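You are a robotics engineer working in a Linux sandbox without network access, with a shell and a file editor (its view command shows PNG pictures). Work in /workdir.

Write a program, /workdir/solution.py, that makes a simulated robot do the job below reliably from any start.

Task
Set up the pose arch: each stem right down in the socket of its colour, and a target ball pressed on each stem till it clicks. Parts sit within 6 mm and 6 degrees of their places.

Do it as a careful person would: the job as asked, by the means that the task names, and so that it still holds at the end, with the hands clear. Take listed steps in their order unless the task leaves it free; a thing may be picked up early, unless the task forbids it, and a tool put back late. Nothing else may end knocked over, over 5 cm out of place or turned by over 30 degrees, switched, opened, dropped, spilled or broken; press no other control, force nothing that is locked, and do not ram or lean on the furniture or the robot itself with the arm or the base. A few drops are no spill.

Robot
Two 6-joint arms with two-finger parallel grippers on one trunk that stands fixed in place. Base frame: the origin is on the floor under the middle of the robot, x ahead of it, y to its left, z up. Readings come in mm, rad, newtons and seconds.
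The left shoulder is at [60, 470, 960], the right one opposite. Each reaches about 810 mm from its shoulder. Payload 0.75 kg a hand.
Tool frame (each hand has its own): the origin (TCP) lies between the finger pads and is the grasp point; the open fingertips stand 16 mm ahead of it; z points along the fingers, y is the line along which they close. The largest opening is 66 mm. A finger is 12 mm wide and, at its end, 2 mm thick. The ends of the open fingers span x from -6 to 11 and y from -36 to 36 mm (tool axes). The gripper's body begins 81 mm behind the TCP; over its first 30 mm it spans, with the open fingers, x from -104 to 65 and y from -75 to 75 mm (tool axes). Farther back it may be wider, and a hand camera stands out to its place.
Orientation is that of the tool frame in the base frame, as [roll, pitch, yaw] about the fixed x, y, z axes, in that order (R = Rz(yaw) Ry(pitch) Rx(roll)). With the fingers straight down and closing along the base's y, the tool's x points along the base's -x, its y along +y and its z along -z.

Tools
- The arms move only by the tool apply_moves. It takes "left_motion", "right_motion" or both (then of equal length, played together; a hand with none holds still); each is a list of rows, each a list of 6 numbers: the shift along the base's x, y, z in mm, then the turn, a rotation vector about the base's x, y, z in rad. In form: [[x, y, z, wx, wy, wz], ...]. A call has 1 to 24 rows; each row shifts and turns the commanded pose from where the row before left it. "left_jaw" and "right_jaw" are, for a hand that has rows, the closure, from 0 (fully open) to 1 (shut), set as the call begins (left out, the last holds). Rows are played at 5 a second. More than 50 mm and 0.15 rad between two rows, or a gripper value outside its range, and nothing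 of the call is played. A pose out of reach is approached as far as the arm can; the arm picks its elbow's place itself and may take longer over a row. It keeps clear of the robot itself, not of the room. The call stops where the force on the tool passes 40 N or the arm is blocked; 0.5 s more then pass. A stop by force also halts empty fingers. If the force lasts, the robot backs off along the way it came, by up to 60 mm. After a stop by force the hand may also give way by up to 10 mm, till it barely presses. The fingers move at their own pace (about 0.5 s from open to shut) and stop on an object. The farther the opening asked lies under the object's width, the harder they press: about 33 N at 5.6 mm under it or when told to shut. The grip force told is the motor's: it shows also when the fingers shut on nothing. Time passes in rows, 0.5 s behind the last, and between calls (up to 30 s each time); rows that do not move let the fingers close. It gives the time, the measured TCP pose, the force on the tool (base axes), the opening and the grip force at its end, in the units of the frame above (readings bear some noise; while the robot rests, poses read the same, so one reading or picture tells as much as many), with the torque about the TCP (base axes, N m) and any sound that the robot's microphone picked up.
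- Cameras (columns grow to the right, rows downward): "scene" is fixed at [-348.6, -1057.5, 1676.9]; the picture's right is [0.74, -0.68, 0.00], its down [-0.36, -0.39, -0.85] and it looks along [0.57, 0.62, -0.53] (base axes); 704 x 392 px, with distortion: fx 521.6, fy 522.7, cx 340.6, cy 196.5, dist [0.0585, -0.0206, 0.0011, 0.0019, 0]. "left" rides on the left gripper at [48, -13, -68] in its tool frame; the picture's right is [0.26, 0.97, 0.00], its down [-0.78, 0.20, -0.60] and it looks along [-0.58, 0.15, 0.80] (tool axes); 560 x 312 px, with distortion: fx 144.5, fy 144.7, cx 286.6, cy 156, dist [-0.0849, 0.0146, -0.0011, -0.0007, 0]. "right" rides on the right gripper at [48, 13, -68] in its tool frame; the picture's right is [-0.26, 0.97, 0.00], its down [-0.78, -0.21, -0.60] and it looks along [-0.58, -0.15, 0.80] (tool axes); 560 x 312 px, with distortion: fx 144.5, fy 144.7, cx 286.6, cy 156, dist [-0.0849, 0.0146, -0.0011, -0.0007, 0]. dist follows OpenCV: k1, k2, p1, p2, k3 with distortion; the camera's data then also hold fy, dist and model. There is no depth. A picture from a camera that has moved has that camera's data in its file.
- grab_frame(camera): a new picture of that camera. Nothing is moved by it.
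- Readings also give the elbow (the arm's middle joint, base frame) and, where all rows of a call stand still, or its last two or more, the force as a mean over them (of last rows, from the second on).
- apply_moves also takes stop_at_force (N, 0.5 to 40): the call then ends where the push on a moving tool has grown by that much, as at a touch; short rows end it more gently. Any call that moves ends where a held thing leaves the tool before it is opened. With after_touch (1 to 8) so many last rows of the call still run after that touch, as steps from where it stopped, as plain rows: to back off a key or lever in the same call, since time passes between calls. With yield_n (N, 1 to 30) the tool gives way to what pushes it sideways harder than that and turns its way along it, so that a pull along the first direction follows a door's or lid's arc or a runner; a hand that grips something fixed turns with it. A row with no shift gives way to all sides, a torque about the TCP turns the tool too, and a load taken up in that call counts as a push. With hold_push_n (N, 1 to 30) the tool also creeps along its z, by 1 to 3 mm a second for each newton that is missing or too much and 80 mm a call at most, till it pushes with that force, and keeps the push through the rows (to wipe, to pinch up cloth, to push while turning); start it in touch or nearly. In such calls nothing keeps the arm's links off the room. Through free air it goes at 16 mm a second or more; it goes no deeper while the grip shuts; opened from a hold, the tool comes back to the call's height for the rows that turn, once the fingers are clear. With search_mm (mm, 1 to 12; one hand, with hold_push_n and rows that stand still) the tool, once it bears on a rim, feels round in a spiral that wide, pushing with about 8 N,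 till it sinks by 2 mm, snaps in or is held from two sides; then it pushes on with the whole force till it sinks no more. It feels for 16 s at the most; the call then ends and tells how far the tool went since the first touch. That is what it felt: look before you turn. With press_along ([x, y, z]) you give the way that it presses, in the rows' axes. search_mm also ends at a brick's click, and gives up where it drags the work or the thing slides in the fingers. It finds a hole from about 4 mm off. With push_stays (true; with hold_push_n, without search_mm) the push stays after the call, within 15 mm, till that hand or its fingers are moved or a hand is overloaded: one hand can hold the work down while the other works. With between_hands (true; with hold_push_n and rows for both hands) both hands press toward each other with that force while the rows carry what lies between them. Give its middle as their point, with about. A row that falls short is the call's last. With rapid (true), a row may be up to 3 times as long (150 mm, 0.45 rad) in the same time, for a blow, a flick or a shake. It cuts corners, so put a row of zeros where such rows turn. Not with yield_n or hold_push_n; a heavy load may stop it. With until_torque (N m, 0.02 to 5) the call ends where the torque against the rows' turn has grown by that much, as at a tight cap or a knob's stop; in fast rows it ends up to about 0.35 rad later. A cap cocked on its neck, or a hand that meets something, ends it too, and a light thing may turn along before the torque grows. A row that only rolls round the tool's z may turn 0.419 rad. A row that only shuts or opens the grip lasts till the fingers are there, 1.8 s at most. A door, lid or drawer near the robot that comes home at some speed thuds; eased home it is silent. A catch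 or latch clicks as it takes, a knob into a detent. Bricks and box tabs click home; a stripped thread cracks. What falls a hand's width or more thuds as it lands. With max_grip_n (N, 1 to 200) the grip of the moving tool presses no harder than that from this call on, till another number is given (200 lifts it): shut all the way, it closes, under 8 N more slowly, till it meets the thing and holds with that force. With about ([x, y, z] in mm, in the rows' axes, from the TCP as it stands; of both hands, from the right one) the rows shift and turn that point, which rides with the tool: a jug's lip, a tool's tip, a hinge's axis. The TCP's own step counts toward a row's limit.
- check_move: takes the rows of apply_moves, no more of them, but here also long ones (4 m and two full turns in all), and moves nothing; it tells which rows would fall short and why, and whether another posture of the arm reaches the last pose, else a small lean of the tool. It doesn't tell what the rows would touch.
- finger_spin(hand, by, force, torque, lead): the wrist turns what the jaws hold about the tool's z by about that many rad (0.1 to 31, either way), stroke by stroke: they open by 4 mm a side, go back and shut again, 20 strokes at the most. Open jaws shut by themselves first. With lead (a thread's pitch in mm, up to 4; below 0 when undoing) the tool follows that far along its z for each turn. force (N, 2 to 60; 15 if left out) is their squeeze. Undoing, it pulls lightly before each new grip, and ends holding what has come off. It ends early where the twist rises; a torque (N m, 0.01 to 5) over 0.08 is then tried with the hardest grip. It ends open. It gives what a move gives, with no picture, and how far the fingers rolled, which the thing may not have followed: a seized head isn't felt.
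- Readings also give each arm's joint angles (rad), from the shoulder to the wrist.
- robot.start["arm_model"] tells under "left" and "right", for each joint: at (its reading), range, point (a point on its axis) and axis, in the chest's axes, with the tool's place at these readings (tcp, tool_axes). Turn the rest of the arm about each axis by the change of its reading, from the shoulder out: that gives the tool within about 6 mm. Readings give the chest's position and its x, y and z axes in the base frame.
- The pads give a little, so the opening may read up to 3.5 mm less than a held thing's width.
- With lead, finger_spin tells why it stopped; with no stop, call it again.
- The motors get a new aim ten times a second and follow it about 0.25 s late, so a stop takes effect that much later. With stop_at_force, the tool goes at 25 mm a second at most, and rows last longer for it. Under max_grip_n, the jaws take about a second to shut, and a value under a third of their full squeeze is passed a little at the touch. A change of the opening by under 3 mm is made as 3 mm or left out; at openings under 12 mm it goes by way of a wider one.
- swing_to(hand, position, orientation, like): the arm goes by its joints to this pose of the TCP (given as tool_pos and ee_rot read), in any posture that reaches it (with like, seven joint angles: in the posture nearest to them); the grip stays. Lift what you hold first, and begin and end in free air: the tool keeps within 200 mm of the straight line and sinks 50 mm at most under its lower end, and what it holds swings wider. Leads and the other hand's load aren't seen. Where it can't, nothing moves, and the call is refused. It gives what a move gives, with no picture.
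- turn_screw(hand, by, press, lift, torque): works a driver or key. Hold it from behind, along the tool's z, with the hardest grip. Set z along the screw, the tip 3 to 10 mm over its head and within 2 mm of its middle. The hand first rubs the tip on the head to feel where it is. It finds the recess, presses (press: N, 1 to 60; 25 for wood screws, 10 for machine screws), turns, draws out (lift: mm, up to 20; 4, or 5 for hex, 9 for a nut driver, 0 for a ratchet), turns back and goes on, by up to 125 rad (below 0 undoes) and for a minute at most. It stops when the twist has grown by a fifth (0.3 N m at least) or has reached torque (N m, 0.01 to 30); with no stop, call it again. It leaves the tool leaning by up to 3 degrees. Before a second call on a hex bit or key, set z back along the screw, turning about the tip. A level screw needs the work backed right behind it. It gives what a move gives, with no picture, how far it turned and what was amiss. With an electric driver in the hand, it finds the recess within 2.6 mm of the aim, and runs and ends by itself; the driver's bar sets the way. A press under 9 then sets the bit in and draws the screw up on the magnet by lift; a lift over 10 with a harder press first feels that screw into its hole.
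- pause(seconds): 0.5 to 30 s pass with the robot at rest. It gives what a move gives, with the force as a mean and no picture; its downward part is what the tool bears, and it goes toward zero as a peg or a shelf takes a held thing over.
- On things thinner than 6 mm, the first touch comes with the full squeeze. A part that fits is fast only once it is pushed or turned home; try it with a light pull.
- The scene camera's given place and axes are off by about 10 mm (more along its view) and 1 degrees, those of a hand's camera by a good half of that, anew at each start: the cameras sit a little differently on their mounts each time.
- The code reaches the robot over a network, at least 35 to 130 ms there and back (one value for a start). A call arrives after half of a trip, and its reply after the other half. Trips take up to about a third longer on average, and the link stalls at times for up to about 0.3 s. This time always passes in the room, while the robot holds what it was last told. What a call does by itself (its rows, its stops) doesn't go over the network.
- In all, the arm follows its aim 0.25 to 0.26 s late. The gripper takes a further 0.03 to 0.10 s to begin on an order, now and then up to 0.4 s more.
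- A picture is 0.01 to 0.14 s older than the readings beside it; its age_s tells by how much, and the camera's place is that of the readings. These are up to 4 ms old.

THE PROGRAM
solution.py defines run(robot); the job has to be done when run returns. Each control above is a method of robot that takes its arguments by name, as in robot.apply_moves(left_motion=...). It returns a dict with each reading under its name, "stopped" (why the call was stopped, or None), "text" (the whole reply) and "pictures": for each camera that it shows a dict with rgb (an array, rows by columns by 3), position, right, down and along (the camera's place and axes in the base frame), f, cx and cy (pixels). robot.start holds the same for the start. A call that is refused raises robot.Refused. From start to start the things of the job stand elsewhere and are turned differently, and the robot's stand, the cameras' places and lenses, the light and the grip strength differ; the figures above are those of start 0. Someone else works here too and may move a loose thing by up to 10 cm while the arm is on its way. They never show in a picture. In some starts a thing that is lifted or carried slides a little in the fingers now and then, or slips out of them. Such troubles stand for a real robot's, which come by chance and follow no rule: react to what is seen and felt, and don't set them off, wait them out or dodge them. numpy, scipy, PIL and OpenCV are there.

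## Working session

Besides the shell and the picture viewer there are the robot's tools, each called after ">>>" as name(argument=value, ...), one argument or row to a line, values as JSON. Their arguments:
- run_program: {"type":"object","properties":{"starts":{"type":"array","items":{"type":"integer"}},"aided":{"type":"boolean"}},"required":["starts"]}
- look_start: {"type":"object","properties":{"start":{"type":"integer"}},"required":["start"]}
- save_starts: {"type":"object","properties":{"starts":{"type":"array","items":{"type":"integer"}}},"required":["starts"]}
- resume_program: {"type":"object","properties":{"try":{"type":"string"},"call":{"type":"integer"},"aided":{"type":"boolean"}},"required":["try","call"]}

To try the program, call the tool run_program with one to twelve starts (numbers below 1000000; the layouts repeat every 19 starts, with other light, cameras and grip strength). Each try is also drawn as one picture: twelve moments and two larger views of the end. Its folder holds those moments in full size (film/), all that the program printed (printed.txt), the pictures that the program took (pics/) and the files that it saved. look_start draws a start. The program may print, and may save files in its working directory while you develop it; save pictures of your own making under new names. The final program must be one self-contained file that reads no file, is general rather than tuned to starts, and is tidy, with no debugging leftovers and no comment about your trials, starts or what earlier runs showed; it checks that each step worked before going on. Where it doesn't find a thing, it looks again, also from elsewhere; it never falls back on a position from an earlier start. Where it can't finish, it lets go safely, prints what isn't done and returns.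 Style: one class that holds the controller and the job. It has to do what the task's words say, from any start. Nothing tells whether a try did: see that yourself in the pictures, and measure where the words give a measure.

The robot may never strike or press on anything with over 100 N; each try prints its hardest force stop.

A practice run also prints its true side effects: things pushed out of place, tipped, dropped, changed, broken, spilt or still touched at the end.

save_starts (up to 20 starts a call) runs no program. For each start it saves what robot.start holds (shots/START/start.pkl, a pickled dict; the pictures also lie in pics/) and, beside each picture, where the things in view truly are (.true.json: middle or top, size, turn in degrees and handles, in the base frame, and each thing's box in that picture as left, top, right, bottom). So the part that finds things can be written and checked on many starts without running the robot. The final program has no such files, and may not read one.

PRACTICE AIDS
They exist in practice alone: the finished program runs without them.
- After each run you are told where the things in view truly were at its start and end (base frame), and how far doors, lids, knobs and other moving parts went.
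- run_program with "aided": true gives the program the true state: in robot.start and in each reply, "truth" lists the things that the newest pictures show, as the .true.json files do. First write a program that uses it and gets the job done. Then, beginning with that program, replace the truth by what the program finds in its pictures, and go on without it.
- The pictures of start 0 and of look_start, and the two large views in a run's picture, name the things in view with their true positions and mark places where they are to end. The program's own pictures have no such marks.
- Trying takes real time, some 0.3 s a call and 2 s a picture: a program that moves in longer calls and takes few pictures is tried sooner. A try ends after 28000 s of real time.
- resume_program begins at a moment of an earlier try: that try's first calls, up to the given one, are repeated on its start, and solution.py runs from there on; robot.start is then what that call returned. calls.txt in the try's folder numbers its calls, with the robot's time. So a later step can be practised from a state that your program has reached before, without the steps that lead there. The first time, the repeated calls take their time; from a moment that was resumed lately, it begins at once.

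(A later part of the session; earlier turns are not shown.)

```bash
cd /workdir && ls src && wc -l src/*.py && cat src/c_arm.py
```

```text
a_geo.py
b2_ball.py
b_vis.py
c_arm.py
d_parts.py
e_find.py
e_plan.py
e_work.py
z_dev.py
z_fault.py
z_final.py
z_t1.py
z_t2.py
z_t3.py
z_t4.py
z_t5.py
z_t6.py
z_t7.py
z_t8.py
z_t9.py
   265 src/a_geo.py
   112 src/b2_ball.py
   249 src/b_vis.py
   432 src/c_arm.py
    75 src/d_parts.py
   173 src/e_find.py
   117 src/e_plan.py
   271 src/e_work.py
    20 src/z_dev.py
    48 src/z_fault.py
     4 src/z_final.py
    15 src/z_t1.py
    37 src/z_t2.py
    15 src/z_t3.py
    21 src/z_t4.py
    25 src/z_t5.py
    32 src/z_t6.py
    22 src/z_t7.py
    22 src/z_t8.py
    19 src/z_t9.py
  1974 total

# -------------------------------------------------------------------------------- the job

class PoseArchJob:
    """Drives both arms and sets up the arch."""

    BACK, RAISE = 45.0, 46.0  # how far a hand stands back from a part, and how far it lifts it

    def __init__(self, robot):
        self.robot, self.reading = robot, robot.start
        self.arms = {}
        for hand in SIDES:
            picture, camera = robot.start["pictures"][hand], np.eye(4)
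            camera[:3, :3] = Rotation.from_matrix(np.c_[picture["right"], picture["down"], picture["along"]]).as_matrix()
            camera[:3, 3] = picture["position"]
            self.arms[hand] = Record(aim=self.read_pose(hand), offsets=np.zeros(6), bias=np.zeros((2, 6)),
                                     mount=inv(self.read_pose(hand)) @ camera, mount_step=np.zeros(6),
                                     cast=colour_cast([picture]), synced=False, load=None, grip=None)
        self.table = TABLE
        self.arch = Record(solids=arch_solids(), pose=None)
        self.rack = Record(solids=rack_solids(), pose=None)
        self.platform = Record(solids=[solid(box((-400, 190), 1600, (0, 835)))], pose=np.eye(4))
        self.plate = Record(solids=[solid(np.vstack([PLATE_TOP, PLATE_TOP * (1, 1, 0)]), "plain")], pose=None)
        self.leaflet = Record(solids=[solid(np.vstack([box((-10, 210), 440, (0,)), box((130, 210), 440, (275,))]))], pose=None)
        self.stems = {colour: new_stem(colour) for colour in STEM_LENGTH}
        self.balls = []
        self.sightings = []
        self.snaps = self.balls_gone = 0
        self.last_seen = None

    # --- the state of the arms

    def read_pose(self, hand):
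        pose = shift(*self.reading[hand + "_tool_pos"])
        pose[:3, :3] = Rotation.from_euler("xyz", self.reading[hand + "_ee_rot"]).as_matrix()
        return pose

    def joints(self, hand):
        signs = (-1, 1, 1, -1, 1, -1) if hand == "left" else 1
        return nearest_posture(hand, self.read_pose(hand), np.delete(self.reading[hand + "_joint angles"], 2) * signs)

    def links(self, hand, q):
        return links(hand, q + self.arms[hand].offsets)

    def postures(self, hand, poses):
        return postures(hand, poses) - self.arms[hand].offsets

    def tool(self, hand):
        """Where the tool truly is."""
        return self.links(hand, self.joints(hand)).tool

    def width(self, hand):
        return self.reading[hand + "_width"]

    def holds_well(self, hand):
        return abs(self.width(hand) - self.arms[hand].load.thickness) < 3

    def bears(self, hand):
        """Whether the hand rests on something; friction alone doesn't read as this much force upward."""
        return self.reading[hand + "_contact_force"][2] > 9

    def carried(self, hand):
        """The pose of the hand's load."""
        return self.tool(hand) @ self.arms[hand].grip

    def obstacles(self, skip=()):
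        things = [self.platform, self.arch, self.rack, self.plate, self.leaflet, *self.stems.values(), *self.balls]
        held = [arm.load for arm in self.arms.values()]
        return [thing for thing in things if thing.pose is not None and not among(thing, [*skip, *held])]

    def room(self, hand, q, width, skip=(), table=True):
        """The clearance of the arm and its load in each posture, from everything but the skipped things."""
        arm, load = self.links(hand, q), self.arms[hand].load
        points, needs = hand_points(width)
        if load is not None and not among(load, skip):
            points = np.vstack([points, carry(self.arms[hand].grip, load.hull)])
            needs = np.r_[needs, np.zeros(len(load.hull))]
        behind = carry(arm.tool, [0, 0, -130] * np.ones((1, 3)))[:, 0]
        limbs = np.r_[np.linspace(arm.points[:, 2], arm.points[:, 3], 8), np.linspace(arm.points[:, 3], behind, 3)]
        points = np.concatenate([carry(arm.tool, points), limbs.swapaxes(0, 1)], 1)
        free = points[..., 2].ravel() - self.table + (0 if table else 10)
        for thing in self.obstacles(skip):
            local = carry(inv(thing.pose), points.reshape(-1, 3))
            for body in thing.solids:
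                free = np.minimum(free, distances(local, body, 80))
        return (free.reshape(len(q), -1) - np.r_[needs, np.full(len(limbs), 50)]).min(1)

    # --- moving

    def order(self, side, aim, control, **arguments):
        """Calls a control that takes the commanded pose of this side's hand to the aim."""
        arm = self.arms[side]
        try:
            self.reading = control(**arguments)
        except self.robot.Refused as refusal:
            raise Setback("the %s arm refused: %s" % (side, refusal))
        self.snaps += any(line.startswith("heard") and ("snap" in line or "click" in line)
                          for line in self.reading["text"].splitlines())
        arm.aim = aim
        if self.reading["stopped"]:  # The commanded pose is then known only roughly, till the next swing.
            arm.aim, arm.synced = self.read_pose(side), False
            raise Setback("the %s arm %s" % (side, self.reading["stopped"]))

    def play(self, hand, aims, **options):
        """Sends commanded poses, one a row."""
        arm = self.arms[hand]
        for first in range(0, len(aims), 24):
            poses = np.concatenate([[arm.aim], aims[first:first + 24]])
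            rows = np.c_[np.diff(poses[:, :3, 3], axis=0), to_step(poses[1:] @ inv(poses[:-1]))[:, 3:]]
            self.order(hand, poses[-1], self.robot.apply_moves, **{hand + "_motion": rows.tolist()}, **options)

    def lead(self, hand, q, ways):
        """How far the command has to be ahead of joints that go these ways (1, -1, or 0 to stay)."""
        load, (back, forth) = weight(hand, q), self.arms[hand].bias
        return (ways * (JOINT_PLAY + JOINT_PLAY_LOADED * np.abs(load) + (forth - back) / 2)
                - JOINT_SAG * load + (forth + back) / 2)

    def follow(self, hand, path, force=None):
        """Takes the joints through these postures, one a row, making up for their sag and friction.

        With a force (a vector, N) the command also leads by what it takes to push so at the pads.
        """
        start, path = self.joints(hand), np.array([*path, path[-1]])
        ways, way, last = [], np.zeros(6), start
        for q in path:
            moves = np.abs(q - last) * JOINT_LEVER > 0.2
            way, last = np.where(moves, np.sign(q - last), way), np.where(moves, q, last)
            ways.append(way)
        command = path + self.lead(hand, path, np.array(ways))
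        if force is not None:
            arm = self.links(hand, path)
            levers = np.cross(arm.axes, carry(arm.tool, [[PAD_X, 0, 9]]) - arm.points) / 1000
            command += np.clip(levers @ force / JOINT_STIFFNESS, -JOINT_LEAD, JOINT_LEAD)
        self.play(hand, self.in_rows(hand, links(hand, np.clip(command, JOINT_MIN + 0.01, JOINT_MAX - 0.01)).tool))
        q = self.joints(hand)
        if force is None and self.arms[hand].synced and not self.bears(hand) and np.abs(q - path[-1]).max() < 0.04:
            for row, direction in enumerate((-1, 1)):
                moved = (way == direction) & ((q - start) * direction > 0.002)
                self.arms[hand].bias[row] += moved * (path[-1] - q) * (0.5, 0.5, 0.3, 0.2, 0.2, 0.2)

    def in_rows(self, hand, aims):
        """The same aims, with more in between wherever one row would be too long."""
        rows = [self.arms[hand].aim]
        for aim in aims:
            last = rows[-1]
            step = to_step(inv(last) @ aim)
            count = int(max(norm(step[:3]) / 49, norm(step[3:]) / 0.148)) + 1
            rows += [last @ from_step(step * k / count) for k in range(1, count)] + [aim]
        return np.array(rows[1:])

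    def between(self, hand, start, end, mm=35.0):
        """Postures from start to end by the joints, slow at both ends."""
        tools = self.links(hand, np.linspace(start, end, 9)).tool
        steps = to_step(inv(tools[:-1]) @ tools[1:])
        count = 8 * max(norm(steps[:, :3], axis=1).max() / mm, norm(steps[:, 3:], axis=1).max() / 0.12)
        pace = np.ones(int(max(count, np.abs(end - start).max() / 0.16)) + 2)
        pace[[0, -1]] = 0.4
        return start + np.outer(np.cumsum(pace) / pace.sum(), end - start)

    def route(self, hand, goal):
        """The postures of a way to the goal that keeps clear of everything known."""
        start, shoulder = self.joints(hand), np.array([0, 1, 0, 0, 0, 0])
        detours = [[start - up * shoulder] * (up > 0) + [goal - down * shoulder] * (down > 0)
                   for up, down in sorted(product((0, 0.15, 0.3, 0.55), repeat=2), key=sum)]
        detours += [[start - 0.3 * shoulder, self.home(hand), goal - 0.3 * shoulder]]
        best = (0, None)
        for detour in detours:
            stops = [start, *detour, goal]
            path = np.vstack([start] + [self.between(hand, a, b, 15) for a, b in zip(stops, stops[1:])])
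            room = self.room(hand, path, self.width(hand))
            gone = np.r_[0, np.cumsum(np.abs(np.diff(path, axis=0)) @ JOINT_LEVER)]
            wanted = np.minimum(22, np.minimum(room[0] + 0.1 * gone, room[-1] + 0.1 * (gone[-1] - gone)) - 2)
            margin = 12 + (room - wanted).min()
            if margin >= 12:
                return stops[1:]
            if margin > best[0] and room.min() >= min(room[0], room[-1], 6) - 1:
                best = margin, stops[1:]
        if best[1] is None:
            raise Setback("the %s arm has no clear way" % hand)
        return best[1]

    def swing(self, hand, q):
        """Goes by the joints, which alone can take the wrist through its straight position."""
        pose = links(hand, q + self.lead(hand, q[None], 0)[0]).tool
        signs = (-1, 1, 1, -1, 1, -1) if hand == "left" else 1
        self.order(hand, pose, self.robot.swing_to, hand=hand, position=pose[:3, 3].tolist(),
                   orientation=Rotation.from_matrix(pose[:3, :3]).as_euler("xyz").tolist(),
                   like=np.insert(q * signs, 2, 0).tolist())
        self.arms[hand].synced = True

    def travel(self, hand, goal):
        """Moves to a posture through free air, after getting the other arm out of the way."""
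        other = "left" if hand == "right" else "right"
        if np.abs(self.joints(other) - self.home(other)).max() > 0.15:
            self.go(other, self.home(other))
        self.go(hand, goal)

    def go(self, hand, goal):
        stops = [self.joints(hand), *self.route(hand, goal)]
        path = np.vstack([self.between(hand, a, b) for a, b in zip(stops, stops[1:])])
        straight = np.abs(path[:, 4]) < 0.18
        for stretch in np.split(np.arange(len(path)), np.flatnonzero(np.diff(straight)) + 1):
            if straight[stretch[0]]:
                for row in [*stretch[3::4], min(stretch[-1] + 1, len(path) - 1)]:
                    self.swing(hand, path[row])
            else:
                self.follow(hand, path[stretch])
        if not self.arms[hand].synced or np.abs(self.joints(hand) - goal).max() > 0.15:
            self.swing(hand, goal)

    def home(self, hand):
        return postures(hand, shift(340, 520 * SIDES[hand], 1040) @ DOWN)[0]

    def line(self, hand, pose, mm=12.0):
        """The postures on a straight line from here to a true pose of the tool."""
        here, q, path = self.tool(hand), self.joints(hand), []
        step = to_step(inv(here) @ pose)
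        count = int(max(norm(step[:3]) / mm, norm(step[3:]) / 0.08)) + 1
        for k in range(1, count + 1):
            both = self.postures(hand, here @ from_step(step * k / count))
            nearer = both[np.argmin(np.abs(both - q).sum(1))]
            if ease(nearer) < -0.12 or min(*nearer - JOINT_MIN, *JOINT_MAX - nearer) < 0 or np.abs(nearer - q).max() > 0.6:
                raise Setback("the %s arm can't follow the line" % hand)
            q = nearer
            path.append(q)
        return path

    def move(self, hand, pose, within=None, mm=12.0):
        """Moves the tool in a straight line; with within (mm), corrects it till it is that close or touches down."""
        self.follow(hand, self.line(hand, pose, mm))
        for attempt in range(8 if within else 0):
            error = to_step(inv(self.tool(hand)) @ pose)
            if norm(error[:3]) + 30 * norm(error[3:]) < within * (1 + 0.15 * attempt) or self.bears(hand):
                break
            self.follow(hand, self.line(hand, pose))

    def bring(self, hand, pose, **how):
        """Moves the load in a straight line to a pose."""
        self.move(hand, pose @ inv(self.arms[hand].grip), **how)

    def jaws(self, hand, width):
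        """Opens or shuts the fingers with the arm at rest."""
        q = self.joints(hand)[None]
        rest = links(hand, q + self.lead(hand, q, 0)).tool
        self.play(hand, self.in_rows(hand, np.repeat(rest, 4, 0)), **{hand + "_jaw": 1 - width / WIDEST})

    # --- looking

    def look(self, hand):
        picture = self.robot.grab_frame(camera=hand)["pictures"][hand]
        view = develop(picture, self.tool(hand) @ self.mount(hand), self.arms[hand].cast)
        view.hand, view.joints, view.width, view.picture = hand, self.joints(hand), self.width(hand), picture
        view.unmasked = mask_out(view, [Record(solids=finger_solids(view.width), pose=self.tool(hand))])
        return view

    def look_from_sides(self, hand, tool):
        """Pictures from either side of a pose of the tool, as far out as there is room."""
        views = []
        for side in (1, -1):
            for sideways in (32, 18):
                try:
                    path = self.line(hand, tool @ shift(y=side * sideways))
                except Setback:
                    continue
                if self.room(hand, np.array(path), self.width(hand)).min() > 4:
                    self.follow(hand, path)
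                    views.append(self.look(hand))
                    break
        return views

    def mount(self, hand):
        return from_step(self.arms[hand].mount_step) @ self.arms[hand].mount

    def blockers(self, view, skip=()):
        """All that may hide something from this camera."""
        arm, tool = self.arms[view.hand], view.pose @ inv(self.mount(view.hand))
        things = [Record(solids=finger_solids(view.width), pose=tool)]
        if arm.load is not None and not among(arm.load, skip):
            things.append(placed(arm.load, tool @ arm.grip))
        return things + self.obstacles(skip)

    def sights(self, views, *skip):
        return [(view, self.blockers(view, skip)) for view in views]

    def viewpoint(self, hand, point, distance, toward=(0, 0, -1), spin=None):
        """A clear posture whose camera has the point above the fingertips, looking about this way."""
        ahead = self.mount(hand)[:3, 3] + distance * unit(np.array([-0.12, 0, 1]))
        turns = np.array([turn("z", heading) @ turn("y", -tilt) @ turn("z", roll - heading) @ DOWN
                          for heading in range(0, 360, 20) for tilt in (0, 15, 30, 45, 60, 75) for roll in range(0, 360, 30)])
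        tools = shift(*point) @ turns @ shift(*-ahead)
        q = self.postures(hand, tools)
        merit = (np.minimum(ease(q), 0.2) - np.radians(angle(tools[:, :3, 2], np.array(toward, float)))[:, None]
                 - 0.15 * np.abs(q - self.joints(hand)).sum(2))
        if spin is not None:
            merit -= np.radians(angle(tools[:, :3, 0], np.array(spin, float)))[:, None]
        q = q[ease(q) > 0][np.argsort(-merit[ease(q) > 0])]
        for first in range(0, min(len(q), 300), 20):
            clear = self.room(hand, q[first:first + 20], self.width(hand)) > 22
            if clear.any():
                return q[first + np.argmax(clear)]
        return None

    # --- calibration

    def calibrate_mount(self, hand, views):
        """Finds how the camera sits on the hand from the outline of the open fingers; tells if that worked."""
        arm = self.arms[hand]
        images = [view.picture["rgb"] / np.percentile(view.picture["rgb"], 80) for view in views]
        arm.cast = colour_cast([view.picture for view in views])
        view = develop({**views[0].picture, "rgb": 75 * (np.max(images, 0) + np.mean(images, 0))}, arm.mount, arm.cast)
        fingers, tips, fits = Record(solids=finger_solids(views[0].width), pose=np.eye(4)), shift(z=5), []
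        for depth in (0, -12, 12):
            start = search([(view, [])], placed(fingers, shift(-0.5 * depth, 0, depth)), tips, spread(6, 0.3))
            fits.append(fit([(view, [])], placed(fingers, shift(*start[:3, 3])), tips, spread(5, 0.25)))
        best = max(fits, key=lambda found: found.share)
        if best.share > 0.7:
            arm.mount = inv(best.pose) @ arm.mount
        return best.share > 0.7

    def dressed(self, fixture):
        """A fixture together with the stems that are taken to stand in it."""
        if fixture is not self.rack:
            return fixture
        extra = [solid(carry(rack_cup(colour), body.corners), body.look)
                 for colour, stem in self.stems.items() if stem.state == "racked" for body in stem.solids]
        return Record(solids=fixture.solids + extra, pose=fixture.pose)

    def sight(self, view, fixture, doubt, starts=None):
        """Fits a fixture to a picture and keeps the result for the calibration."""
        model = self.dressed(fixture)
        racked = [stem for stem in self.stems.values() if stem.state == "racked"] * (fixture is self.rack)
        fits = [match(self.sights([view], fixture, *racked), placed(model, pose), view.pose, doubt)
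                for pose in ([fixture.pose] if starts is None else starts)]
        best = max(fits, key=lambda found: found.share, default=None)
        if best is None or best.share < 0.5 or best.count < 50:
            return None
        covariance = inv(best.information + np.diag(spread(30, 10) ** -2.0)) + np.diag(spread(0.7, 0.2) ** 2)
        self.sightings.append(Record(hand=view.hand, joints=view.joints, fixture=fixture, seen=inv(view.pose) @ best.pose,
                                     weights=np.linalg.cholesky(inv(covariance)).T))
        if fixture.pose is None:
            fixture.pose = best.pose
        return best

    def adjust(self):
        """Finds the joint offsets, camera mounts and fixture poses that explain all sightings best."""
        fixtures = [fixture for fixture in (self.arch, self.rack, self.plate) if fixture.pose is not None]
        doubt = np.r_[np.tile(np.r_[np.radians([1, 1, 1, 3, 3, 3]), spread(0.3, 0.4)], 2), 5]

        def unpack(x):
            for k, arm in enumerate(self.arms.values()):
                arm.offsets, arm.mount_step = x[12 * k:12 * k + 6], x[12 * k + 6:12 * k + 12]
            self.table = TABLE + x[24]
            for fixture, (px, py, yaw) in zip(fixtures, x[25:].reshape(-1, 3)):
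                fixture.pose = shift(px, py, self.table) @ turn("z", yaw)

        def errors(x):
            unpack(x)
            parts = [x[:25] / doubt]
            for hand in SIDES:
                these = [s for s in self.sightings if s.hand == hand]
                if these:
                    cameras = self.links(hand, np.array([s.joints for s in these])).tool @ self.mount(hand)
                    steps = to_step(inv(cameras) @ [s.fixture.pose for s in these] @ inv([s.seen for s in these]))
                    parts.append((np.array([s.weights for s in these]) @ steps[..., None]).ravel())
            return np.concatenate(parts)

        start = np.concatenate([*(np.r_[arm.offsets, arm.mount_step] for arm in self.arms.values()), [self.table - TABLE],
                                *([*f.pose[:2, 3], np.degrees(to_step(f.pose)[5])] for f in fixtures)])
        scale = np.r_[doubt, np.ones(3 * len(fixtures))]
        unpack(least_squares(errors, start, loss="soft_l1", f_scale=2, x_scale=scale, max_nfev=20).x)
        for colour, stem in self.stems.items():
            if stem.state == "racked" and self.rack.pose is not None:
                stem.pose = self.rack.pose @ rack_cup(colour)

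    def refresh(self, view):
        """Develops an earlier picture again, with the calibration as it now is."""
        pose = self.links(view.hand, view.joints).tool @ self.mount(view.hand)
        vars(view).update(vars(develop(view.picture, pose, self.arms[view.hand].cast)))
        return view

    def find_leaflet(self, views):
        poses = np.array([self.arch.pose @ shift(x, y) @ turn("z", yaw) for x in range(70, 240, 10)
                          for y in range(-200, 201, 15) for yaw in range(-28, 29, 4)])
        self.leaflet.pose = best_placement(views, poses, LEAFLET_FACE, lambda view: view.colours["pale"])[0]
        print("leaflet", to_step(inv(self.arch.pose) @ self.leaflet.pose) * S6)  # DBG

    def find_plate(self, view):
        poses = np.array([self.arch.pose @ shift(x, y) @ turn("z", yaw) for x in range(-200, -79, 5)
                          for y in range(-360, -199, 5) for yaw in (-8, -4, 0, 4, 8)])
        pose, merit = best_placement([view], poses, PLATE_TOP, lambda view: -view.grey)
        if merit > 0.22:
            self.sight(view, self.plate, spread(4, 1.5), [pose])
        print("plate", to_step(inv(self.arch.pose) @ pose) * S6, merit)  # DBG

    def get_bearings(self, hand):
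        """Looks from one group of stations after another till the hand has seen the fixtures. Gives the pictures."""
        side, views = SIDES[hand], []
        for stations in STATIONS:
            for x, y, z, tilt, yaw in stations:
                self.travel(hand, postures(hand, shift(x, side * y, z) @ turn("z", side * yaw) @ turn("y", -tilt) @ DOWN)[0])
                views.append(self.look(hand))
            if self.calibrate_mount(hand, views):
                for view, fixture in product(views[-len(stations):], (self.arch, self.rack)):
                    self.sight(self.refresh(view), fixture, spread(8, 2.5), fixture_candidates(view, self.dressed(fixture)))
            if self.arch.pose is not None and self.rack.pose is not None and sum(s.hand == hand for s in self.sightings) > 1:
                self.adjust()
                return views
        raise Setback("the %s camera doesn't show the arch and the rack" % hand)

    def survey(self):
        """Finds what stands on the table, and calibrates both arms on the things that are screwed down."""
        for hand in SIDES:
            self.go(hand, self.home(hand))
        views = []
        for hand, side in SIDES.items():
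            views += self.get_bearings(hand)
            if self.leaflet.pose is None:
                self.find_leaflet([self.refresh(view) for view in views])
            for toward, spin in (((1, -side, -1.2), (0, 0, -1)), ((1, 0.3 * side, -1), (0, 0, -1)), ((0.3, -side, -1.5), (-1, 0, 0))):
                posture = self.viewpoint(hand, carry(self.arch.pose, [0, 50 * side, 60]), 230, toward, spin)
                if posture is not None:
                    self.travel(hand, posture)
                    views.append(self.look(hand))
                    for fixture in (self.arch, self.rack):
                        self.sight(views[-1], fixture, spread(4, 1.5))
                    self.adjust()
        self.find_leaflet([self.refresh(view) for view in views])
        self.last_seen = carry(self.arch.pose, [-100, -250, 0])
        for view in self.sweep(self.last_seen, 6):
            self.find_plate(view)
            self.adjust()
            self.notice_balls(self.refresh(view))
```

```bash
cd /workdir && cat /tmp/r16.py; echo ------; cat /tmp/r17.py; echo ------; cat /tmp/r5.py | head -60; echo -----; cat /tmp/r8.py; cat mk.sh final.sh
```

```text
exec(open('/tmp/r5.py').read().split('ims=[]')[0])
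V,M=log('033_start383'); d=V[-1]; J=job(d,V); J.arms['left'].load=J.stems['yellow']; J.arms['left'].grip=d['grip']
goal=J.socket('yellow'); stops=J.plan_laying('left',goal); start=J.joints('left'); g=stops[3]
print(start,g,J.links('left',start).tool[:3,3],J.links('left',g).tool[:3,3],J.links('left',g).tool[:3,2])
sh=np.array([0,1,0,0,0,0])
for u,dn in((0,0),(0.3,0.3),(0.55,0.55)):
    st=[start,start-u*sh,g-dn*sh,g]; path=np.vstack([start]+[J.between('left',a,b,15) for a,b in zip(st,st[1:])]); r=J.room('left',path,11)
    print(u,dn,r.round()[::3]); k=r.argmin(); print('  at',J.links('left',path[k]).tool[:3,3],J.links('left',path[k]).tool[:3,2],[ (n,round(J.room('left',path[k:k+1],11,skip=[t])[0])) for n,t in (('plat',J.platform),('arch',J.arch),('rack',J.rack),('leaf',J.leaflet))])
------
exec(open('/tmp/r5.py').read().split('ims=[]')[0])
def case(run,call,col):
    V,M=log(run); d=[v for v in V if v['call']<=call][-1]; J=job(d,V)
    for a in J.arms.values(): a.load=None
    q=[m for m in M if m[0]<=call and m[1]=='right'][-1][3]
    J.joints=lambda h: q if h=='right' else J.home(h); J.width=lambda h:42
    if run.endswith('386'):
        c=new_stem('blue',True); c.pose,c.state=J.stems['blue'].pose,'seated'; J.stems['blue']=c
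    goal=J.pin(col); got=[]
    J.take=lambda part,hand,grip,stops: got.append(stops)
    J.fetch(goal,[b for b in J.balls if b.state=='loose']); return J,q,got[0][1]
if __name__=='__main__':
  for a in (('033_start386',606,'yellow'),):
    J,start,g=case(*a); print(start,g,J.links('right',start).tool[:3,3],J.links('right',g).tool[:3,3],J.links('right',g).tool[:3,2])
    sh=np.array([0,1,0,0,0,0])
    for st in ([start,g],[start,start-.3*sh,g-.3*sh,g],[start,start-.3*sh,J.home('right'),g-.3*sh,g]):
        path=np.vstack([start]+[J.between('right',a,b,15) for a,b in zip(st,st[1:])]); r=J.room('right',path,42)
        print(r.round()[::3]); k=r.argmin(); print('  at',k,J.links('right',path[k]).tool[:3,3],[ (n,round(J.room('right',path[k:k+1],42,skip=[t])[0])) for n,t in (('plat',J.platform),('arch',J.arch),('blue',J.stems['blue']),('leaf',J.leaflet))])
------
import sys; sys.path.insert(0,'/workdir/dev')
from lib import *
import core; core.S6=S6
def V_(J,d):
    v=view_of(d); v.unmasked=mask_out(v,[Record(solids=finger_solids(v.width),pose=v.tool)]); return v
def job(d,V):
    J=job_at(d)
    for h,a in J.arms.items(): vars(a).update(d['arms'][h])
    J.plate.pose=d['plate'] if d['plate'] is not None else J.plate.pose; J.leaflet.pose=d['leaflet']; return J
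ims=[]
for run in sys.argv[1:]:
    V,M=log(run); n=0
    for i,d in enumerate(V):
        if d['by'][1:]==['sweep','find_stem'] and i+3<len(V) and V[i+3]['by'][1]=='circle' and V[i+1]['by'][1]=='circle':
            n+=1
            if n>5 and '383' in run: break
            J=job(d,V); lost=[s for s in J.stems.values() if s.state=='lost'][-1]
            T=[t for e in V[i:i+4] for t in e['truth'] if t['name']==lost.name]
            if T and T[0]['centre'][2]>860: continue
            vs=[V_(J,e) for e in V[i:i+4]]
            t0=time.time(); print(run,i,'truth',T and (carry(inv(J.arch.pose),T[0]['centre']),T[0]['yaw'],T[0]['tilt']))
            p1=J.spot_stem(vs[:1],lost); p=J.spot_stem(vs,lost)
            if p is not None:
                f=J.fit_stem(vs,lost,p); L=STEM_LENGTH[lost.colour]
                print('   ->',f.share.round(2),carry(inv(J.arch.pose)@f.pose,[(0,0,0),(0,0,L/2),(0,0,L)]).ravel(),'%.1fs'%(time.time()-t0))
                ims.append(draw(vs[2],[placed(lost,f.pose)],2,(140,0,420,170)))
show(ims,4)
-----
import sys; sys.path.insert(0,'/workdir/dev')
from lib import *
V,M=log(sys.argv[1])
for m in M:
    if int(sys.argv[2])<=m[0]<=int(sys.argv[3]):
        h=m[1]; a=links(h,m[3]).tool; c=links(h,m[4]).tool
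        print(m[0],m[7],a[:3,3].round(1),'cmd-meas',(c[:3,3]-a[:3,3]).round(),'dq',(1000*(m[4]-m[3])).round(),m[5][:3],m[3].round(2) if m[0]%10==0 else '')
#!/bin/bash
cd /workdir/src; cat a_geo.py b_vis.py $(ls b2_*.py 2>/dev/null) d_parts.py c_arm.py $(ls e_*.py 2>/dev/null) $1 > /workdir/solution.py; python -c "import ast;ast.parse(open('/workdir/solution.py').read())"
#!/bin/bash
cd /workdir; ./mk.sh z_final.py; grep -v "# DBG" solution.py > /tmp/s.py; mv /tmp/s.py solution.py; python -c "import ast;ast.parse(open('/workdir/solution.py').read())"; grep -n "S6\|self.calls\|open(\|pickle" solution.py; wc -l solution.py; awk 'length>125' solution.py | wc -l
```

```bash
cd /workdir && cat src/e_work.py src/e_plan.py src/z_final.py src/z_dev.py
```

```text
    # --- handling parts

    def check_grip(self, views):
        """Sees how the load lies between the pads, in pictures that its hand has taken."""
        hand = views[0].hand
        arm = self.arms[hand]
        if not self.holds_well(hand):
            raise Setback("the %s has slipped between the pads" % arm.load.name)
        fingers = [Record(solids=finger_solids(self.width(hand))[::2], pose=np.eye(4))]
        sights = [(Record(**{**vars(view), "pose": self.mount(hand)}), fingers) for view in views]
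        found = (held_stem(sights, arm.load, arm.grip) if arm.load.colour else
                 held_ball(sights, arm.load, arm.grip, -self.tool(hand)[2, :3]))
        print("  grip %.2f" % found.share, to_step(shift(-PAD_X, 0, -8) @ found.pose @ inv(arm.grip) @ shift(PAD_X, 0, 8)) * S6, "SLID" * int(norm(to_step(inv(arm.grip) @ found.pose) * (1, 1, 1, 30, 30, 0)) > 3))  # DBG
        if found.share > 0.35:
            arm.grip = found.pose

    def take(self, part, hand, grip, stops):
        """Picks a part up, after a last look at it."""
        print("take", part.name, hand, to_step(grip) * S6, stops[0], self.calls)  # DBG
        self.jaws(hand, part.opening)
        self.travel(hand, stops[1])
        views, planned = [self.look(hand)], self.links(hand, stops[0]).tool
        if part.state != "racked":
            views += self.look_from_sides(hand, self.tool(hand))
        pose = self.locate(views, part)
        if pose is None:
            self.lose(part)
        else:
            part.pose = self.rested(part, pose)
        if self.notice_balls(views[0]) or pose is None:
            raise Setback("things near the %s aren't where they were" % part.name)
        tool = nearest_spin(part, pose, planned @ grip) @ inv(grip)
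        change = to_step(inv(planned) @ tool)
        print("  change", change * S6)  # DBG
        if norm(change[:3]) > 7 or norm(change[3:]) > 0.15:
            raise Setback("the %s lies otherwise than planned for" % part.name)
        self.move(hand, tool @ shift(z=5 - self.BACK))
        for short in (14, 3):
            self.move(hand, tool @ shift(z=-short))
        if not self.bears(hand):
            self.move(hand, tool, within=1.2)
        grip = inv(self.tool(hand)) @ tool @ grip
        self.jaws(hand, 0)
        print("  width", self.width(hand), self.reading[hand + "_grip_force"])  # DBG
        if abs(self.width(hand) - part.thickness) > 2:
            self.jaws(hand, part.opening)
            self.move(hand, tool @ shift(z=-self.BACK))
            self.lose(part)
            raise Setback("the grip on the %s failed" % part.name)
        up, arm = way_out(part), self.arms[hand]
        arm.load, arm.grip, part.state = part, centred(part, grip), "held"
        self.move(hand, shift(*up * self.RAISE) @ tool)
        self.check_grip([self.look(hand)])

    def release(self, hand, state):
        """Takes the push off, lets the load go and draws the hand back."""
        self.jaws(hand, 0)
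        arm, tool = self.arms[hand], self.tool(hand)
        part, arm.load = arm.load, None
        part.pose, part.state = tool @ arm.grip, state
        self.jaws(hand, part.opening)
        self.move(hand, tool @ shift(z=-self.BACK))

    def lay_down(self, hand, goal):
        """Lays the load on the table, where a hand can best take it again to fit it."""
        arm = self.arms[hand]
        part, stops = arm.load, self.plan_laying(hand, goal)
        pose = self.links(hand, stops[0]).tool @ arm.grip
        print("lay", part.name, hand, to_step(inv(self.arch.pose) @ pose @ inv(part.lying)) * S6, self.calls)  # DBG
        self.travel(hand, stops[3])
        view = self.look(hand)
        if self.holds_well(hand):
            self.check_grip([view])
        if self.notice_balls(view) or angle(self.carried(hand)[:3, 2], pose[:3, 2]) > 8:
            raise Setback("the %s can't be laid down as planned" % part.name)
        self.bring(hand, shift(z=12) @ pose)
        self.bring(hand, pose, within=1.2, mm=3)
        self.release(hand, "loose" if part.colour else "glimpsed")

    def take_aim(self, hand, goal):
        """Measures the load and what it goes onto, from several sides. Gives the load's pose when it is home."""
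        arm, views = self.arms[hand], [self.look(hand)]

        def seat():
            found = match(self.sights(views, goal.holder), goal.holder, goal.mouth, goal.doubt)
            print("  aim", found.met.sum(), found.seen.sum(), to_step(inv(goal.mouth) @ found.pose @ inv(goal.holder.pose) @ goal.mouth) * S6)  # DBG
            if found.share < 0.3 and len(views) > 1:
                raise Setback("the %s place isn't plain to see" % goal.colour)
            return nearest_spin(arm.load, found.pose @ inv(goal.holder.pose) @ goal.pose, self.carried(hand))

        views += self.look_from_sides(hand, seat() @ shift(z=goal.depth + 22) @ inv(arm.grip))
        self.check_grip(views[1:] or views)
        above = seat() @ shift(z=goal.depth + 9)
        self.bring(hand, above @ shift(z=10))
        self.bring(hand, above)
        views.append(self.look(hand))
        return seat()

    def push(self, hand, seat, goal):
        """Feeds the load along the seat's axis till it is stuck: gently at first, with force once it has entered.

        Gives its place in the seat's frame after each step.
        """
        places, snaps = [(inv(seat) @ self.carried(hand))[:3, 3]], self.snaps
        step, force = 2.5, 0
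        for _ in range(24):
            try:
                path = self.line(hand, seat @ shift(z=places[-1][2] - step) @ inv(self.arms[hand].grip), 2)
                self.follow(hand, path, -force * seat[:3, 2])
            except Setback as setback:
                print(setback)
                return places + [(inv(seat) @ self.carried(hand))[:3, 3]]
            places.append((inv(seat) @ self.carried(hand))[:3, 3])
            print("   push", step, force, places[-1], (seat[:3, 2] @ self.reading[hand + "_contact_force"]).round(1))  # DBG
            entered, stuck = places[-1][2] < goal.entered, places[-2][2] - places[-1][2] < 0.9
            longest = 4.5 if places[-1][2] < goal.depth + 2 else 6.5  # above the rim, only friction holds it back
            if self.snaps > snaps or stuck and (force >= goal.force if entered else step >= longest):
                break
            step, force = (np.clip(places[-1][2], 3, 10), force + 4 * stuck) if entered else (step + 2 if stuck else 2.5, 0)
        return places

    def feel_in(self, hand, seat, goal, doubt, home):
        """Touches down wherever the hole is likeliest till the load slips in, and tells if it then went home."""
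        spots = lattice(np.arange(-9, 9.1, 0.25), np.arange(-9, 9.1, 0.25), 0)[:, :, 0]
        # A camera tells least along its line of sight.
        eye = carry(inv(seat) @ self.tool(hand), self.mount(hand)[:3, 3]) - (0, 0, (inv(seat) @ goal.mouth)[2, 3])
        sight = unit(eye * (1, 1, 0))
        along, across = spots @ sight, spots @ np.cross(sight, UP)
        chance = sum(share / (long * wide) * np.exp(-0.5 * (((along + 0.5) / long) ** 2 + (across / wide) ** 2) / doubt ** 2)
                     for share, long, wide in ((0.8, 1.3, 0.5), (0.2, 2.5, 1.0)))
        hover, drift = goal.depth + 5, np.zeros(3)
        for touch in range(12):
            spot = spots.reshape(-1, 3)[np.argmax(gaussian_filter(chance, 3))]
            aim = seat @ shift(*spot - drift)
            self.bring(hand, aim @ shift(z=hover), within=1.0)
            places = self.push(hand, aim, goal)
            height = places[-1][2]
            landed = spot - drift + next(place for place in places if place[2] < max(height, goal.depth - 1.5) + 0.5) * (1, 1, 0)
            print("  PECK", goal.colour, hand, "ball" if goal.force > 20 else "stem", touch, "in" if home(height) else "miss", "spot %.2f %.2f at %.2f %.2f z %.2f" % (*[p @ w for p in (spot, landed) for w in (sight, np.cross(sight, UP))], height), "slope %.2f" % (eye[2] / (eye @ sight)), self.calls)  # DBG
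            if home(height):
                return True
            if height < goal.entered:
                self.jaws(hand, 0)
            hover, drift = max(height, goal.depth - 1) + 3.5, drift + np.clip(landed - spot, -2, 2) / (1.5 + touch)
            self.bring(hand, aim @ shift(*places[-1][:2], hover), mm=5)
            if not self.arms[hand].synced:
                break
            chance *= 1 - 0.85 / (1 + np.exp((norm(spots - landed, axis=2) - goal.play) / 0.2))
            if touch == 0:  # An error along the line of sight shows in the height of the rim, too.
                chance *= 0.1 + np.exp(-0.5 * (height - goal.depth - along * eye[2] / (eye @ sight)) ** 2)
        self.bring(hand, seat @ shift(z=goal.depth + 20))
        return False

    def insert(self, hand, goal, doubt):
        """Puts the held stem right down into its socket, and sees that it is there."""
        stem, seat = self.arms[hand].load, self.take_aim(hand, goal)
        if self.feel_in(hand, seat, goal, doubt, lambda height: height < goal.depth / 2):
            self.release(hand, "loose")
            found = match(self.sights([self.look(hand)], stem), placed(stem, seat), seat, spread((0.5, 0.5, 6), 1))
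            print("  seated", found.met, found.seen, to_step(inv(seat) @ found.pose) * S6)  # DBG
            self.settle(stem, nearest_spin(stem, goal.pose, seat) @ inv(seat) @ found.pose)
            if found.share < 0.4:
                self.lose(stem)

    def press(self, hand, goal, doubt):
        """Presses the held ball onto its stem till it clicks, and sees that it stays there."""
        ball, seat, snaps = self.arms[hand].load, self.take_aim(hand, goal), self.snaps
        if self.feel_in(hand, seat, goal, doubt, lambda height: self.snaps > snaps):
            self.release(hand, "fitted")
            self.lose(ball)
            crowned = new_stem(goal.colour, crowned=True)
            crowned.pose, crowned.state = goal.holder.pose, "seated"
            found = match(self.sights([self.look(hand)], goal.holder), crowned, goal.mouth, goal.doubt)
            print("  crowned", found.met, found.seen, to_step(inv(goal.mouth) @ found.pose @ inv(goal.holder.pose) @ goal.mouth) * S6)  # DBG
            if found.met[1:].sum() >= 0.3 * found.seen[1:].sum():
                self.stems[goal.colour] = crowned

    # --- the order of work

    def fetch(self, goal, parts):
        """Takes one of these parts, if possible one that can be fitted at once. Tells if a hand could get at any."""
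        parts = sorted(parts, key=lambda part: norm(part.pose[:3, 3] - goal.pose[:3, 3]))
        for planner, part in product((self.plan_fitting, self.plan_relay), parts):
            plan = planner(part, goal)
            if plan is not None:
                self.take(part, *plan)
                return True
        for part in parts:
            print("no hand can take the", part.name, "as it seems to lie")
            part.state = "glimpsed" if part.state == "loose" else part.state
        return False

    def loaded_hand(self):
        """The hand that holds a part, if any; a part that has slipped out is noted as lost."""
        for hand, arm in self.arms.items():
            if arm.load is not None:
                if self.width(hand) > 3:
                    return hand
                part, arm.load = arm.load, None
                part.pose = self.carried(hand)
                self.lose(part)
        return None

    def install(self, goal, find_parts, fit_load, done):
        """Fetches and fits one part, trying again after a setback. A part that won't go in is taken anew."""
        tries = 2
        for turns_left in range(22, 0, -1):
            try:
                hand = self.loaded_hand()
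                if hand is None:
                    tries, parts = 0, [] if done() or turns_left < 5 else find_parts()
                    if done() or not self.fetch(goal, parts):
                        return
                    continue
                arm = self.arms[hand]
                stops = self.first_clear(self.fitting(hand, arm.load, arm.grip[None], goal), 0, 0)
                if stops is not None and tries < 2 and turns_left > 3 and self.holds_well(hand) and in_view(arm.load, arm.grip):
                    tries += 1
                    self.travel(hand, stops[3])
                    fit_load(hand, goal, 1.6 ** (tries - 1))
                else:
                    self.lay_down(hand, goal)
            except Setback as setback:
                print(setback)

    def seat_stem(self, colour):
        stem = self.stems[colour]

        def parts():
            if stem.state == "glimpsed":
                self.lose(stem)
            if stem.state == "lost":
                self.find_stem(stem)
            return [stem] * (stem.state != "lost")

        self.install(self.socket(colour), parts, self.insert, lambda: stem.state == "seated")

    def crown_stem(self, colour):
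        def parts():
            self.find_balls()
            return [ball for ball in self.balls if ball.state == "loose"]

        if self.stems[colour].state == "seated":
            self.install(self.pin(colour), parts, self.press, lambda: self.stems[colour].crowned)

    def undone(self):
        return (["the %s isn't in its socket" % stem.name for stem in self.stems.values() if stem.state != "seated"] +
                ["the %s has no ball" % stem.name for stem in self.stems.values() if not stem.crowned])

    def run(self):
        try:
            self.survey()
            self.report()  # DBG
            for _ in range(3):
                for colour in ("green", "yellow", "red", "purple", "blue") * 2:
                    self.seat_stem(colour)
                for colour in ("green", "blue", "yellow", "purple", "red"):
                    self.crown_stem(colour)
                for colour in HUES:
                    if self.stems[colour].state == "seated":
                        with suppress(Setback):
                            self.inspect(self.stems[colour])
                if not self.undone():
                    break
        except Setback as setback:
            print(setback)
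        for hand in SIDES:
            with suppress(Setback):
                self.go(hand, self.home(hand))
        print("Not done: " + "; ".join(self.undone()) if self.undone() else "The pose arch is set up.")

    # --- planning

    def options(self, hand, part, poses, grips, up, width):
        """The ways to hold a part at these poses, indexed by pose, grip, and spin and wrist.

        Each has four postures (at the part, drawn back, raised, raised and drawn back), a merit,
        and the height of the hand's lowest point over the table.
        """
        tools = poses[:, None, None] @ part.spins @ inv(grips)[:, None]
        raised, back = shift(*up * self.RAISE) @ tools, shift(z=-self.BACK)
        q = self.postures(hand, np.stack([tools, tools @ back, raised, raised @ back], -3)).swapaxes(-2, -3)
        merit = np.minimum(ease(q).min(-1), 0.3) - 0.05 * (q[..., 0, 4] < 0)
        points, needs = hand_points(width)
        outer = ConvexHull(points).vertices
        low = (tools[..., 2, :3] @ points[outer].T - needs[outer]).min(-1) + tools[..., 2, 3] - self.table
        merit[~(np.ptp(q, axis=-2).max(-1) < 0.9) | (low < 0.5)[..., None]] = -1
        shape = (len(poses), len(grips), -1)
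        return Record(hand=hand, part=part, width=width, q=q.reshape(shape + (4, 6)), merit=merit.reshape(shape),
                      low=np.repeat(low, 2, -1))

    def first_clear(self, options, pose, grip, margin=0):
        """The postures of the best of the options for one pose and grip that keep clear of everything."""
        q, merit = options.q[pose, grip], options.merit[pose, grip]
        rank = (merit - 0.01 * np.nan_to_num(np.abs(q[:, 0] - self.joints(options.hand)).sum(1))
                + 0.025 * np.minimum(options.low[pose, grip], 7))
        best = (-np.inf, None)
        for k in [k for k in np.argsort(-rank) if merit[k] > 0][:10]:
            if rank[k] < best[0]:
                break
            room = self.room(options.hand, q[k], options.width, skip=[options.part], table=False).min()
            if room > margin and rank[k] - 0.015 * max(14 - room, 0) > best[0]:
                best = rank[k] - 0.015 * max(14 - room, 0), q[k]
        return best[1]

    def fitting(self, hand, part, grips, goal):
        return self.options(hand, part, goal.pose[None], grips, goal.pose[:3, 2], part.opening)

    def spots(self, part, goal):
        """Poses for laying a part on the free table, and how well it could be fitted from each."""
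        poses = np.array([self.arch.pose @ shift(x, y) @ turn("z", yaw) @ part.lying
                          for x in (-215, -175, -135) for y in range(-105, 141, 35) for yaw in range(0, 360, 30)])
        points = carry(poses, part.hull).reshape(-1, 3)
        free = np.min([distances(carry(inv(thing.pose), points), body, 80)
                       for thing in self.obstacles([part]) for body in thing.solids], 0).reshape(len(poses), -1).min(1)
        poses, free = poses[free > 18], free[free > 18]
        onward = np.full(len(poses), -1.0)
        for hand in SIDES:
            good = part.grips[part.quality > 0]
            fitting = self.fitting(hand, part, good, goal)
            works = [k for k in range(len(good)) if self.first_clear(fitting, 0, k) is not None]
            if works:
                taking = self.options(hand, part, poses, good[works], UP, part.opening)
                onward = np.maximum(onward, np.minimum(taking.merit.max(2), fitting.merit.max(2)[:, works]).max(1))
        return poses, np.minimum(onward, 0.005 * free)

    def plan_fitting(self, part, goal, pose=None):
        """A hand, a grip and the postures to take a part (were it at this pose) and fit it at once; or None."""
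        grips, choices = part.grips[part.quality > 0], []
        for hand in SIDES:
            taking = (self.options(hand, part, part.pose[None], grips, way_out(part), part.opening) if pose is None else
                      self.options(hand, part, pose[None], grips, UP, part.opening))
            fitting = self.fitting(hand, part, grips, goal)
            merit = np.minimum(taking.merit[0].max(1), fitting.merit[0].max(1))
            choices += [(merit[k] + part.quality[k], k, taking, fitting) for k in np.flatnonzero(merit > 0.04)]
        for margin, (_, k, taking, fitting) in product((8, 0), sorted(choices, key=lambda choice: -choice[0])):
            stops = self.first_clear(taking, 0, k)
            if stops is not None and self.first_clear(fitting, 0, k, margin) is not None:
                return taking.hand, grips[k], stops
        return None

    def plan_laying(self, hand, goal):
        """The postures to lay the load on the table: if possible flat, and so that it can be fitted from there."""
        part, grip = self.arms[hand].load, self.arms[hand].grip
        poses, onward = self.spots(part, goal)
        hanging = shift(z=self.table + 2 + max(FINGERTIP, carry(grip, part.hull)[:, 2].max())) @ DOWN @ grip
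        hanging = np.array([shift(*pose[:2, 3]) @ turn("z", 30 * k) @ hanging for k, pose in enumerate(poses)])
        makeshift = None
        for resting in [shift(z=drop) @ poses for drop in (0.5, 2, 4, 8)] + [hanging]:
            laying = self.options(hand, part, resting, grip[None], UP, part.opening)
            merit = np.minimum(laying.merit.max((1, 2)), np.maximum(onward, 0.001))
            for k in np.argsort(-merit - 0.1 * onward)[:40]:
                stops = self.first_clear(laying, k, 0) if merit[k] > 0 else None
                if stops is not None and onward[k] > 0 and self.plan_fitting(part, goal, poses[k]):
                    return stops
                makeshift = stops if makeshift is None else makeshift
            if makeshift is not None:
                return makeshift
        raise Setback("there is no place to lay the %s down" % part.name)

    def plan_relay(self, part, goal):
        """A hand, a grip and the postures to take a part and lay it where it can be taken better; or None."""
        poses, onward = self.spots(part, goal)
        best, choices = np.argsort(-onward)[:90], []
        for hand in SIDES:
            taking = self.options(hand, part, part.pose[None], part.grips, way_out(part), part.opening)
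            for k in np.flatnonzero(taking.merit[0].max(1) > 0):
                laying = self.options(hand, part, poses[best], part.grips[k:k + 1], UP, part.opening)
                merit = min(taking.merit[0, k].max(), np.minimum(laying.merit.max((1, 2)), onward[best]).max())
                choices.append((max(merit, 0) + 0.5 * part.quality[k] - (merit <= 0), k, taking))
        for _, k, taking in sorted(choices, key=lambda choice: -choice[0]):
            stops = self.first_clear(taking, 0, k)
            if stops is not None:
                return taking.hand, part.grips[k], stops
        return None

    def socket(self, colour):
        """The goal for a stem: its pose at home, what holds it there, and how it goes in (in mm and N)."""
        mouth = self.arch.pose @ socket_mouth(colour)
        return Record(colour=colour, pose=mouth @ shift(z=-SOCKET_DEPTH), holder=self.arch, mouth=mouth,
                      doubt=spread(2.5, 0.8), depth=SOCKET_DEPTH, entered=SOCKET_DEPTH - 2, play=1.3, force=12)

    def pin(self, colour):
        """The same for the ball on this stem."""
        top = self.stems[colour].pose @ shift(z=STEM_LENGTH[colour])
        return Record(colour=colour, pose=top @ shift(z=COLLAR_END - PIN_LENGTH), holder=self.stems[colour], mouth=top,
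                      doubt=spread((2.5, 2.5, 2), (1, 1, 2)), depth=PIN_LENGTH, entered=5.5, play=1.0, force=24)


def run(robot):
    PoseArchJob(robot).run()

import sys,pickle,time,builtins; sys.path.insert(0,'/workdir/dev')
import devjob
S6=np.array([1,1,1,57.3,57.3,57.3])
_log=open('log.txt','w',buffering=1)
_last=[None]
def print(*a):
    if str(a)==_last[0]: return
    _last[0]=str(a)
    builtins.print(*a,file=_log)
    t=str(a[0])
    if not t.startswith((' ','take','lay','plate','leaflet','t','left','right')) or t.startswith('the') or t.startswith('things'): builtins.print(*a)
devjob.print=print
def run(robot):
    J=devjob.wrap(PoseArchJob,globals())(robot)
    try: J.run()
    finally:
        J.save()
        L=open('log.txt').read().split('\n')
        builtins.print('pecks',[int(l.split()[4]) for l in L if 'PECK' in l and ' in ' in l],'misses',sum('PECK' in l and ' miss ' in l for l in L),'takes',sum(l.startswith('take') for l in L),'slid',sum('SLID' in l for l in L))
```

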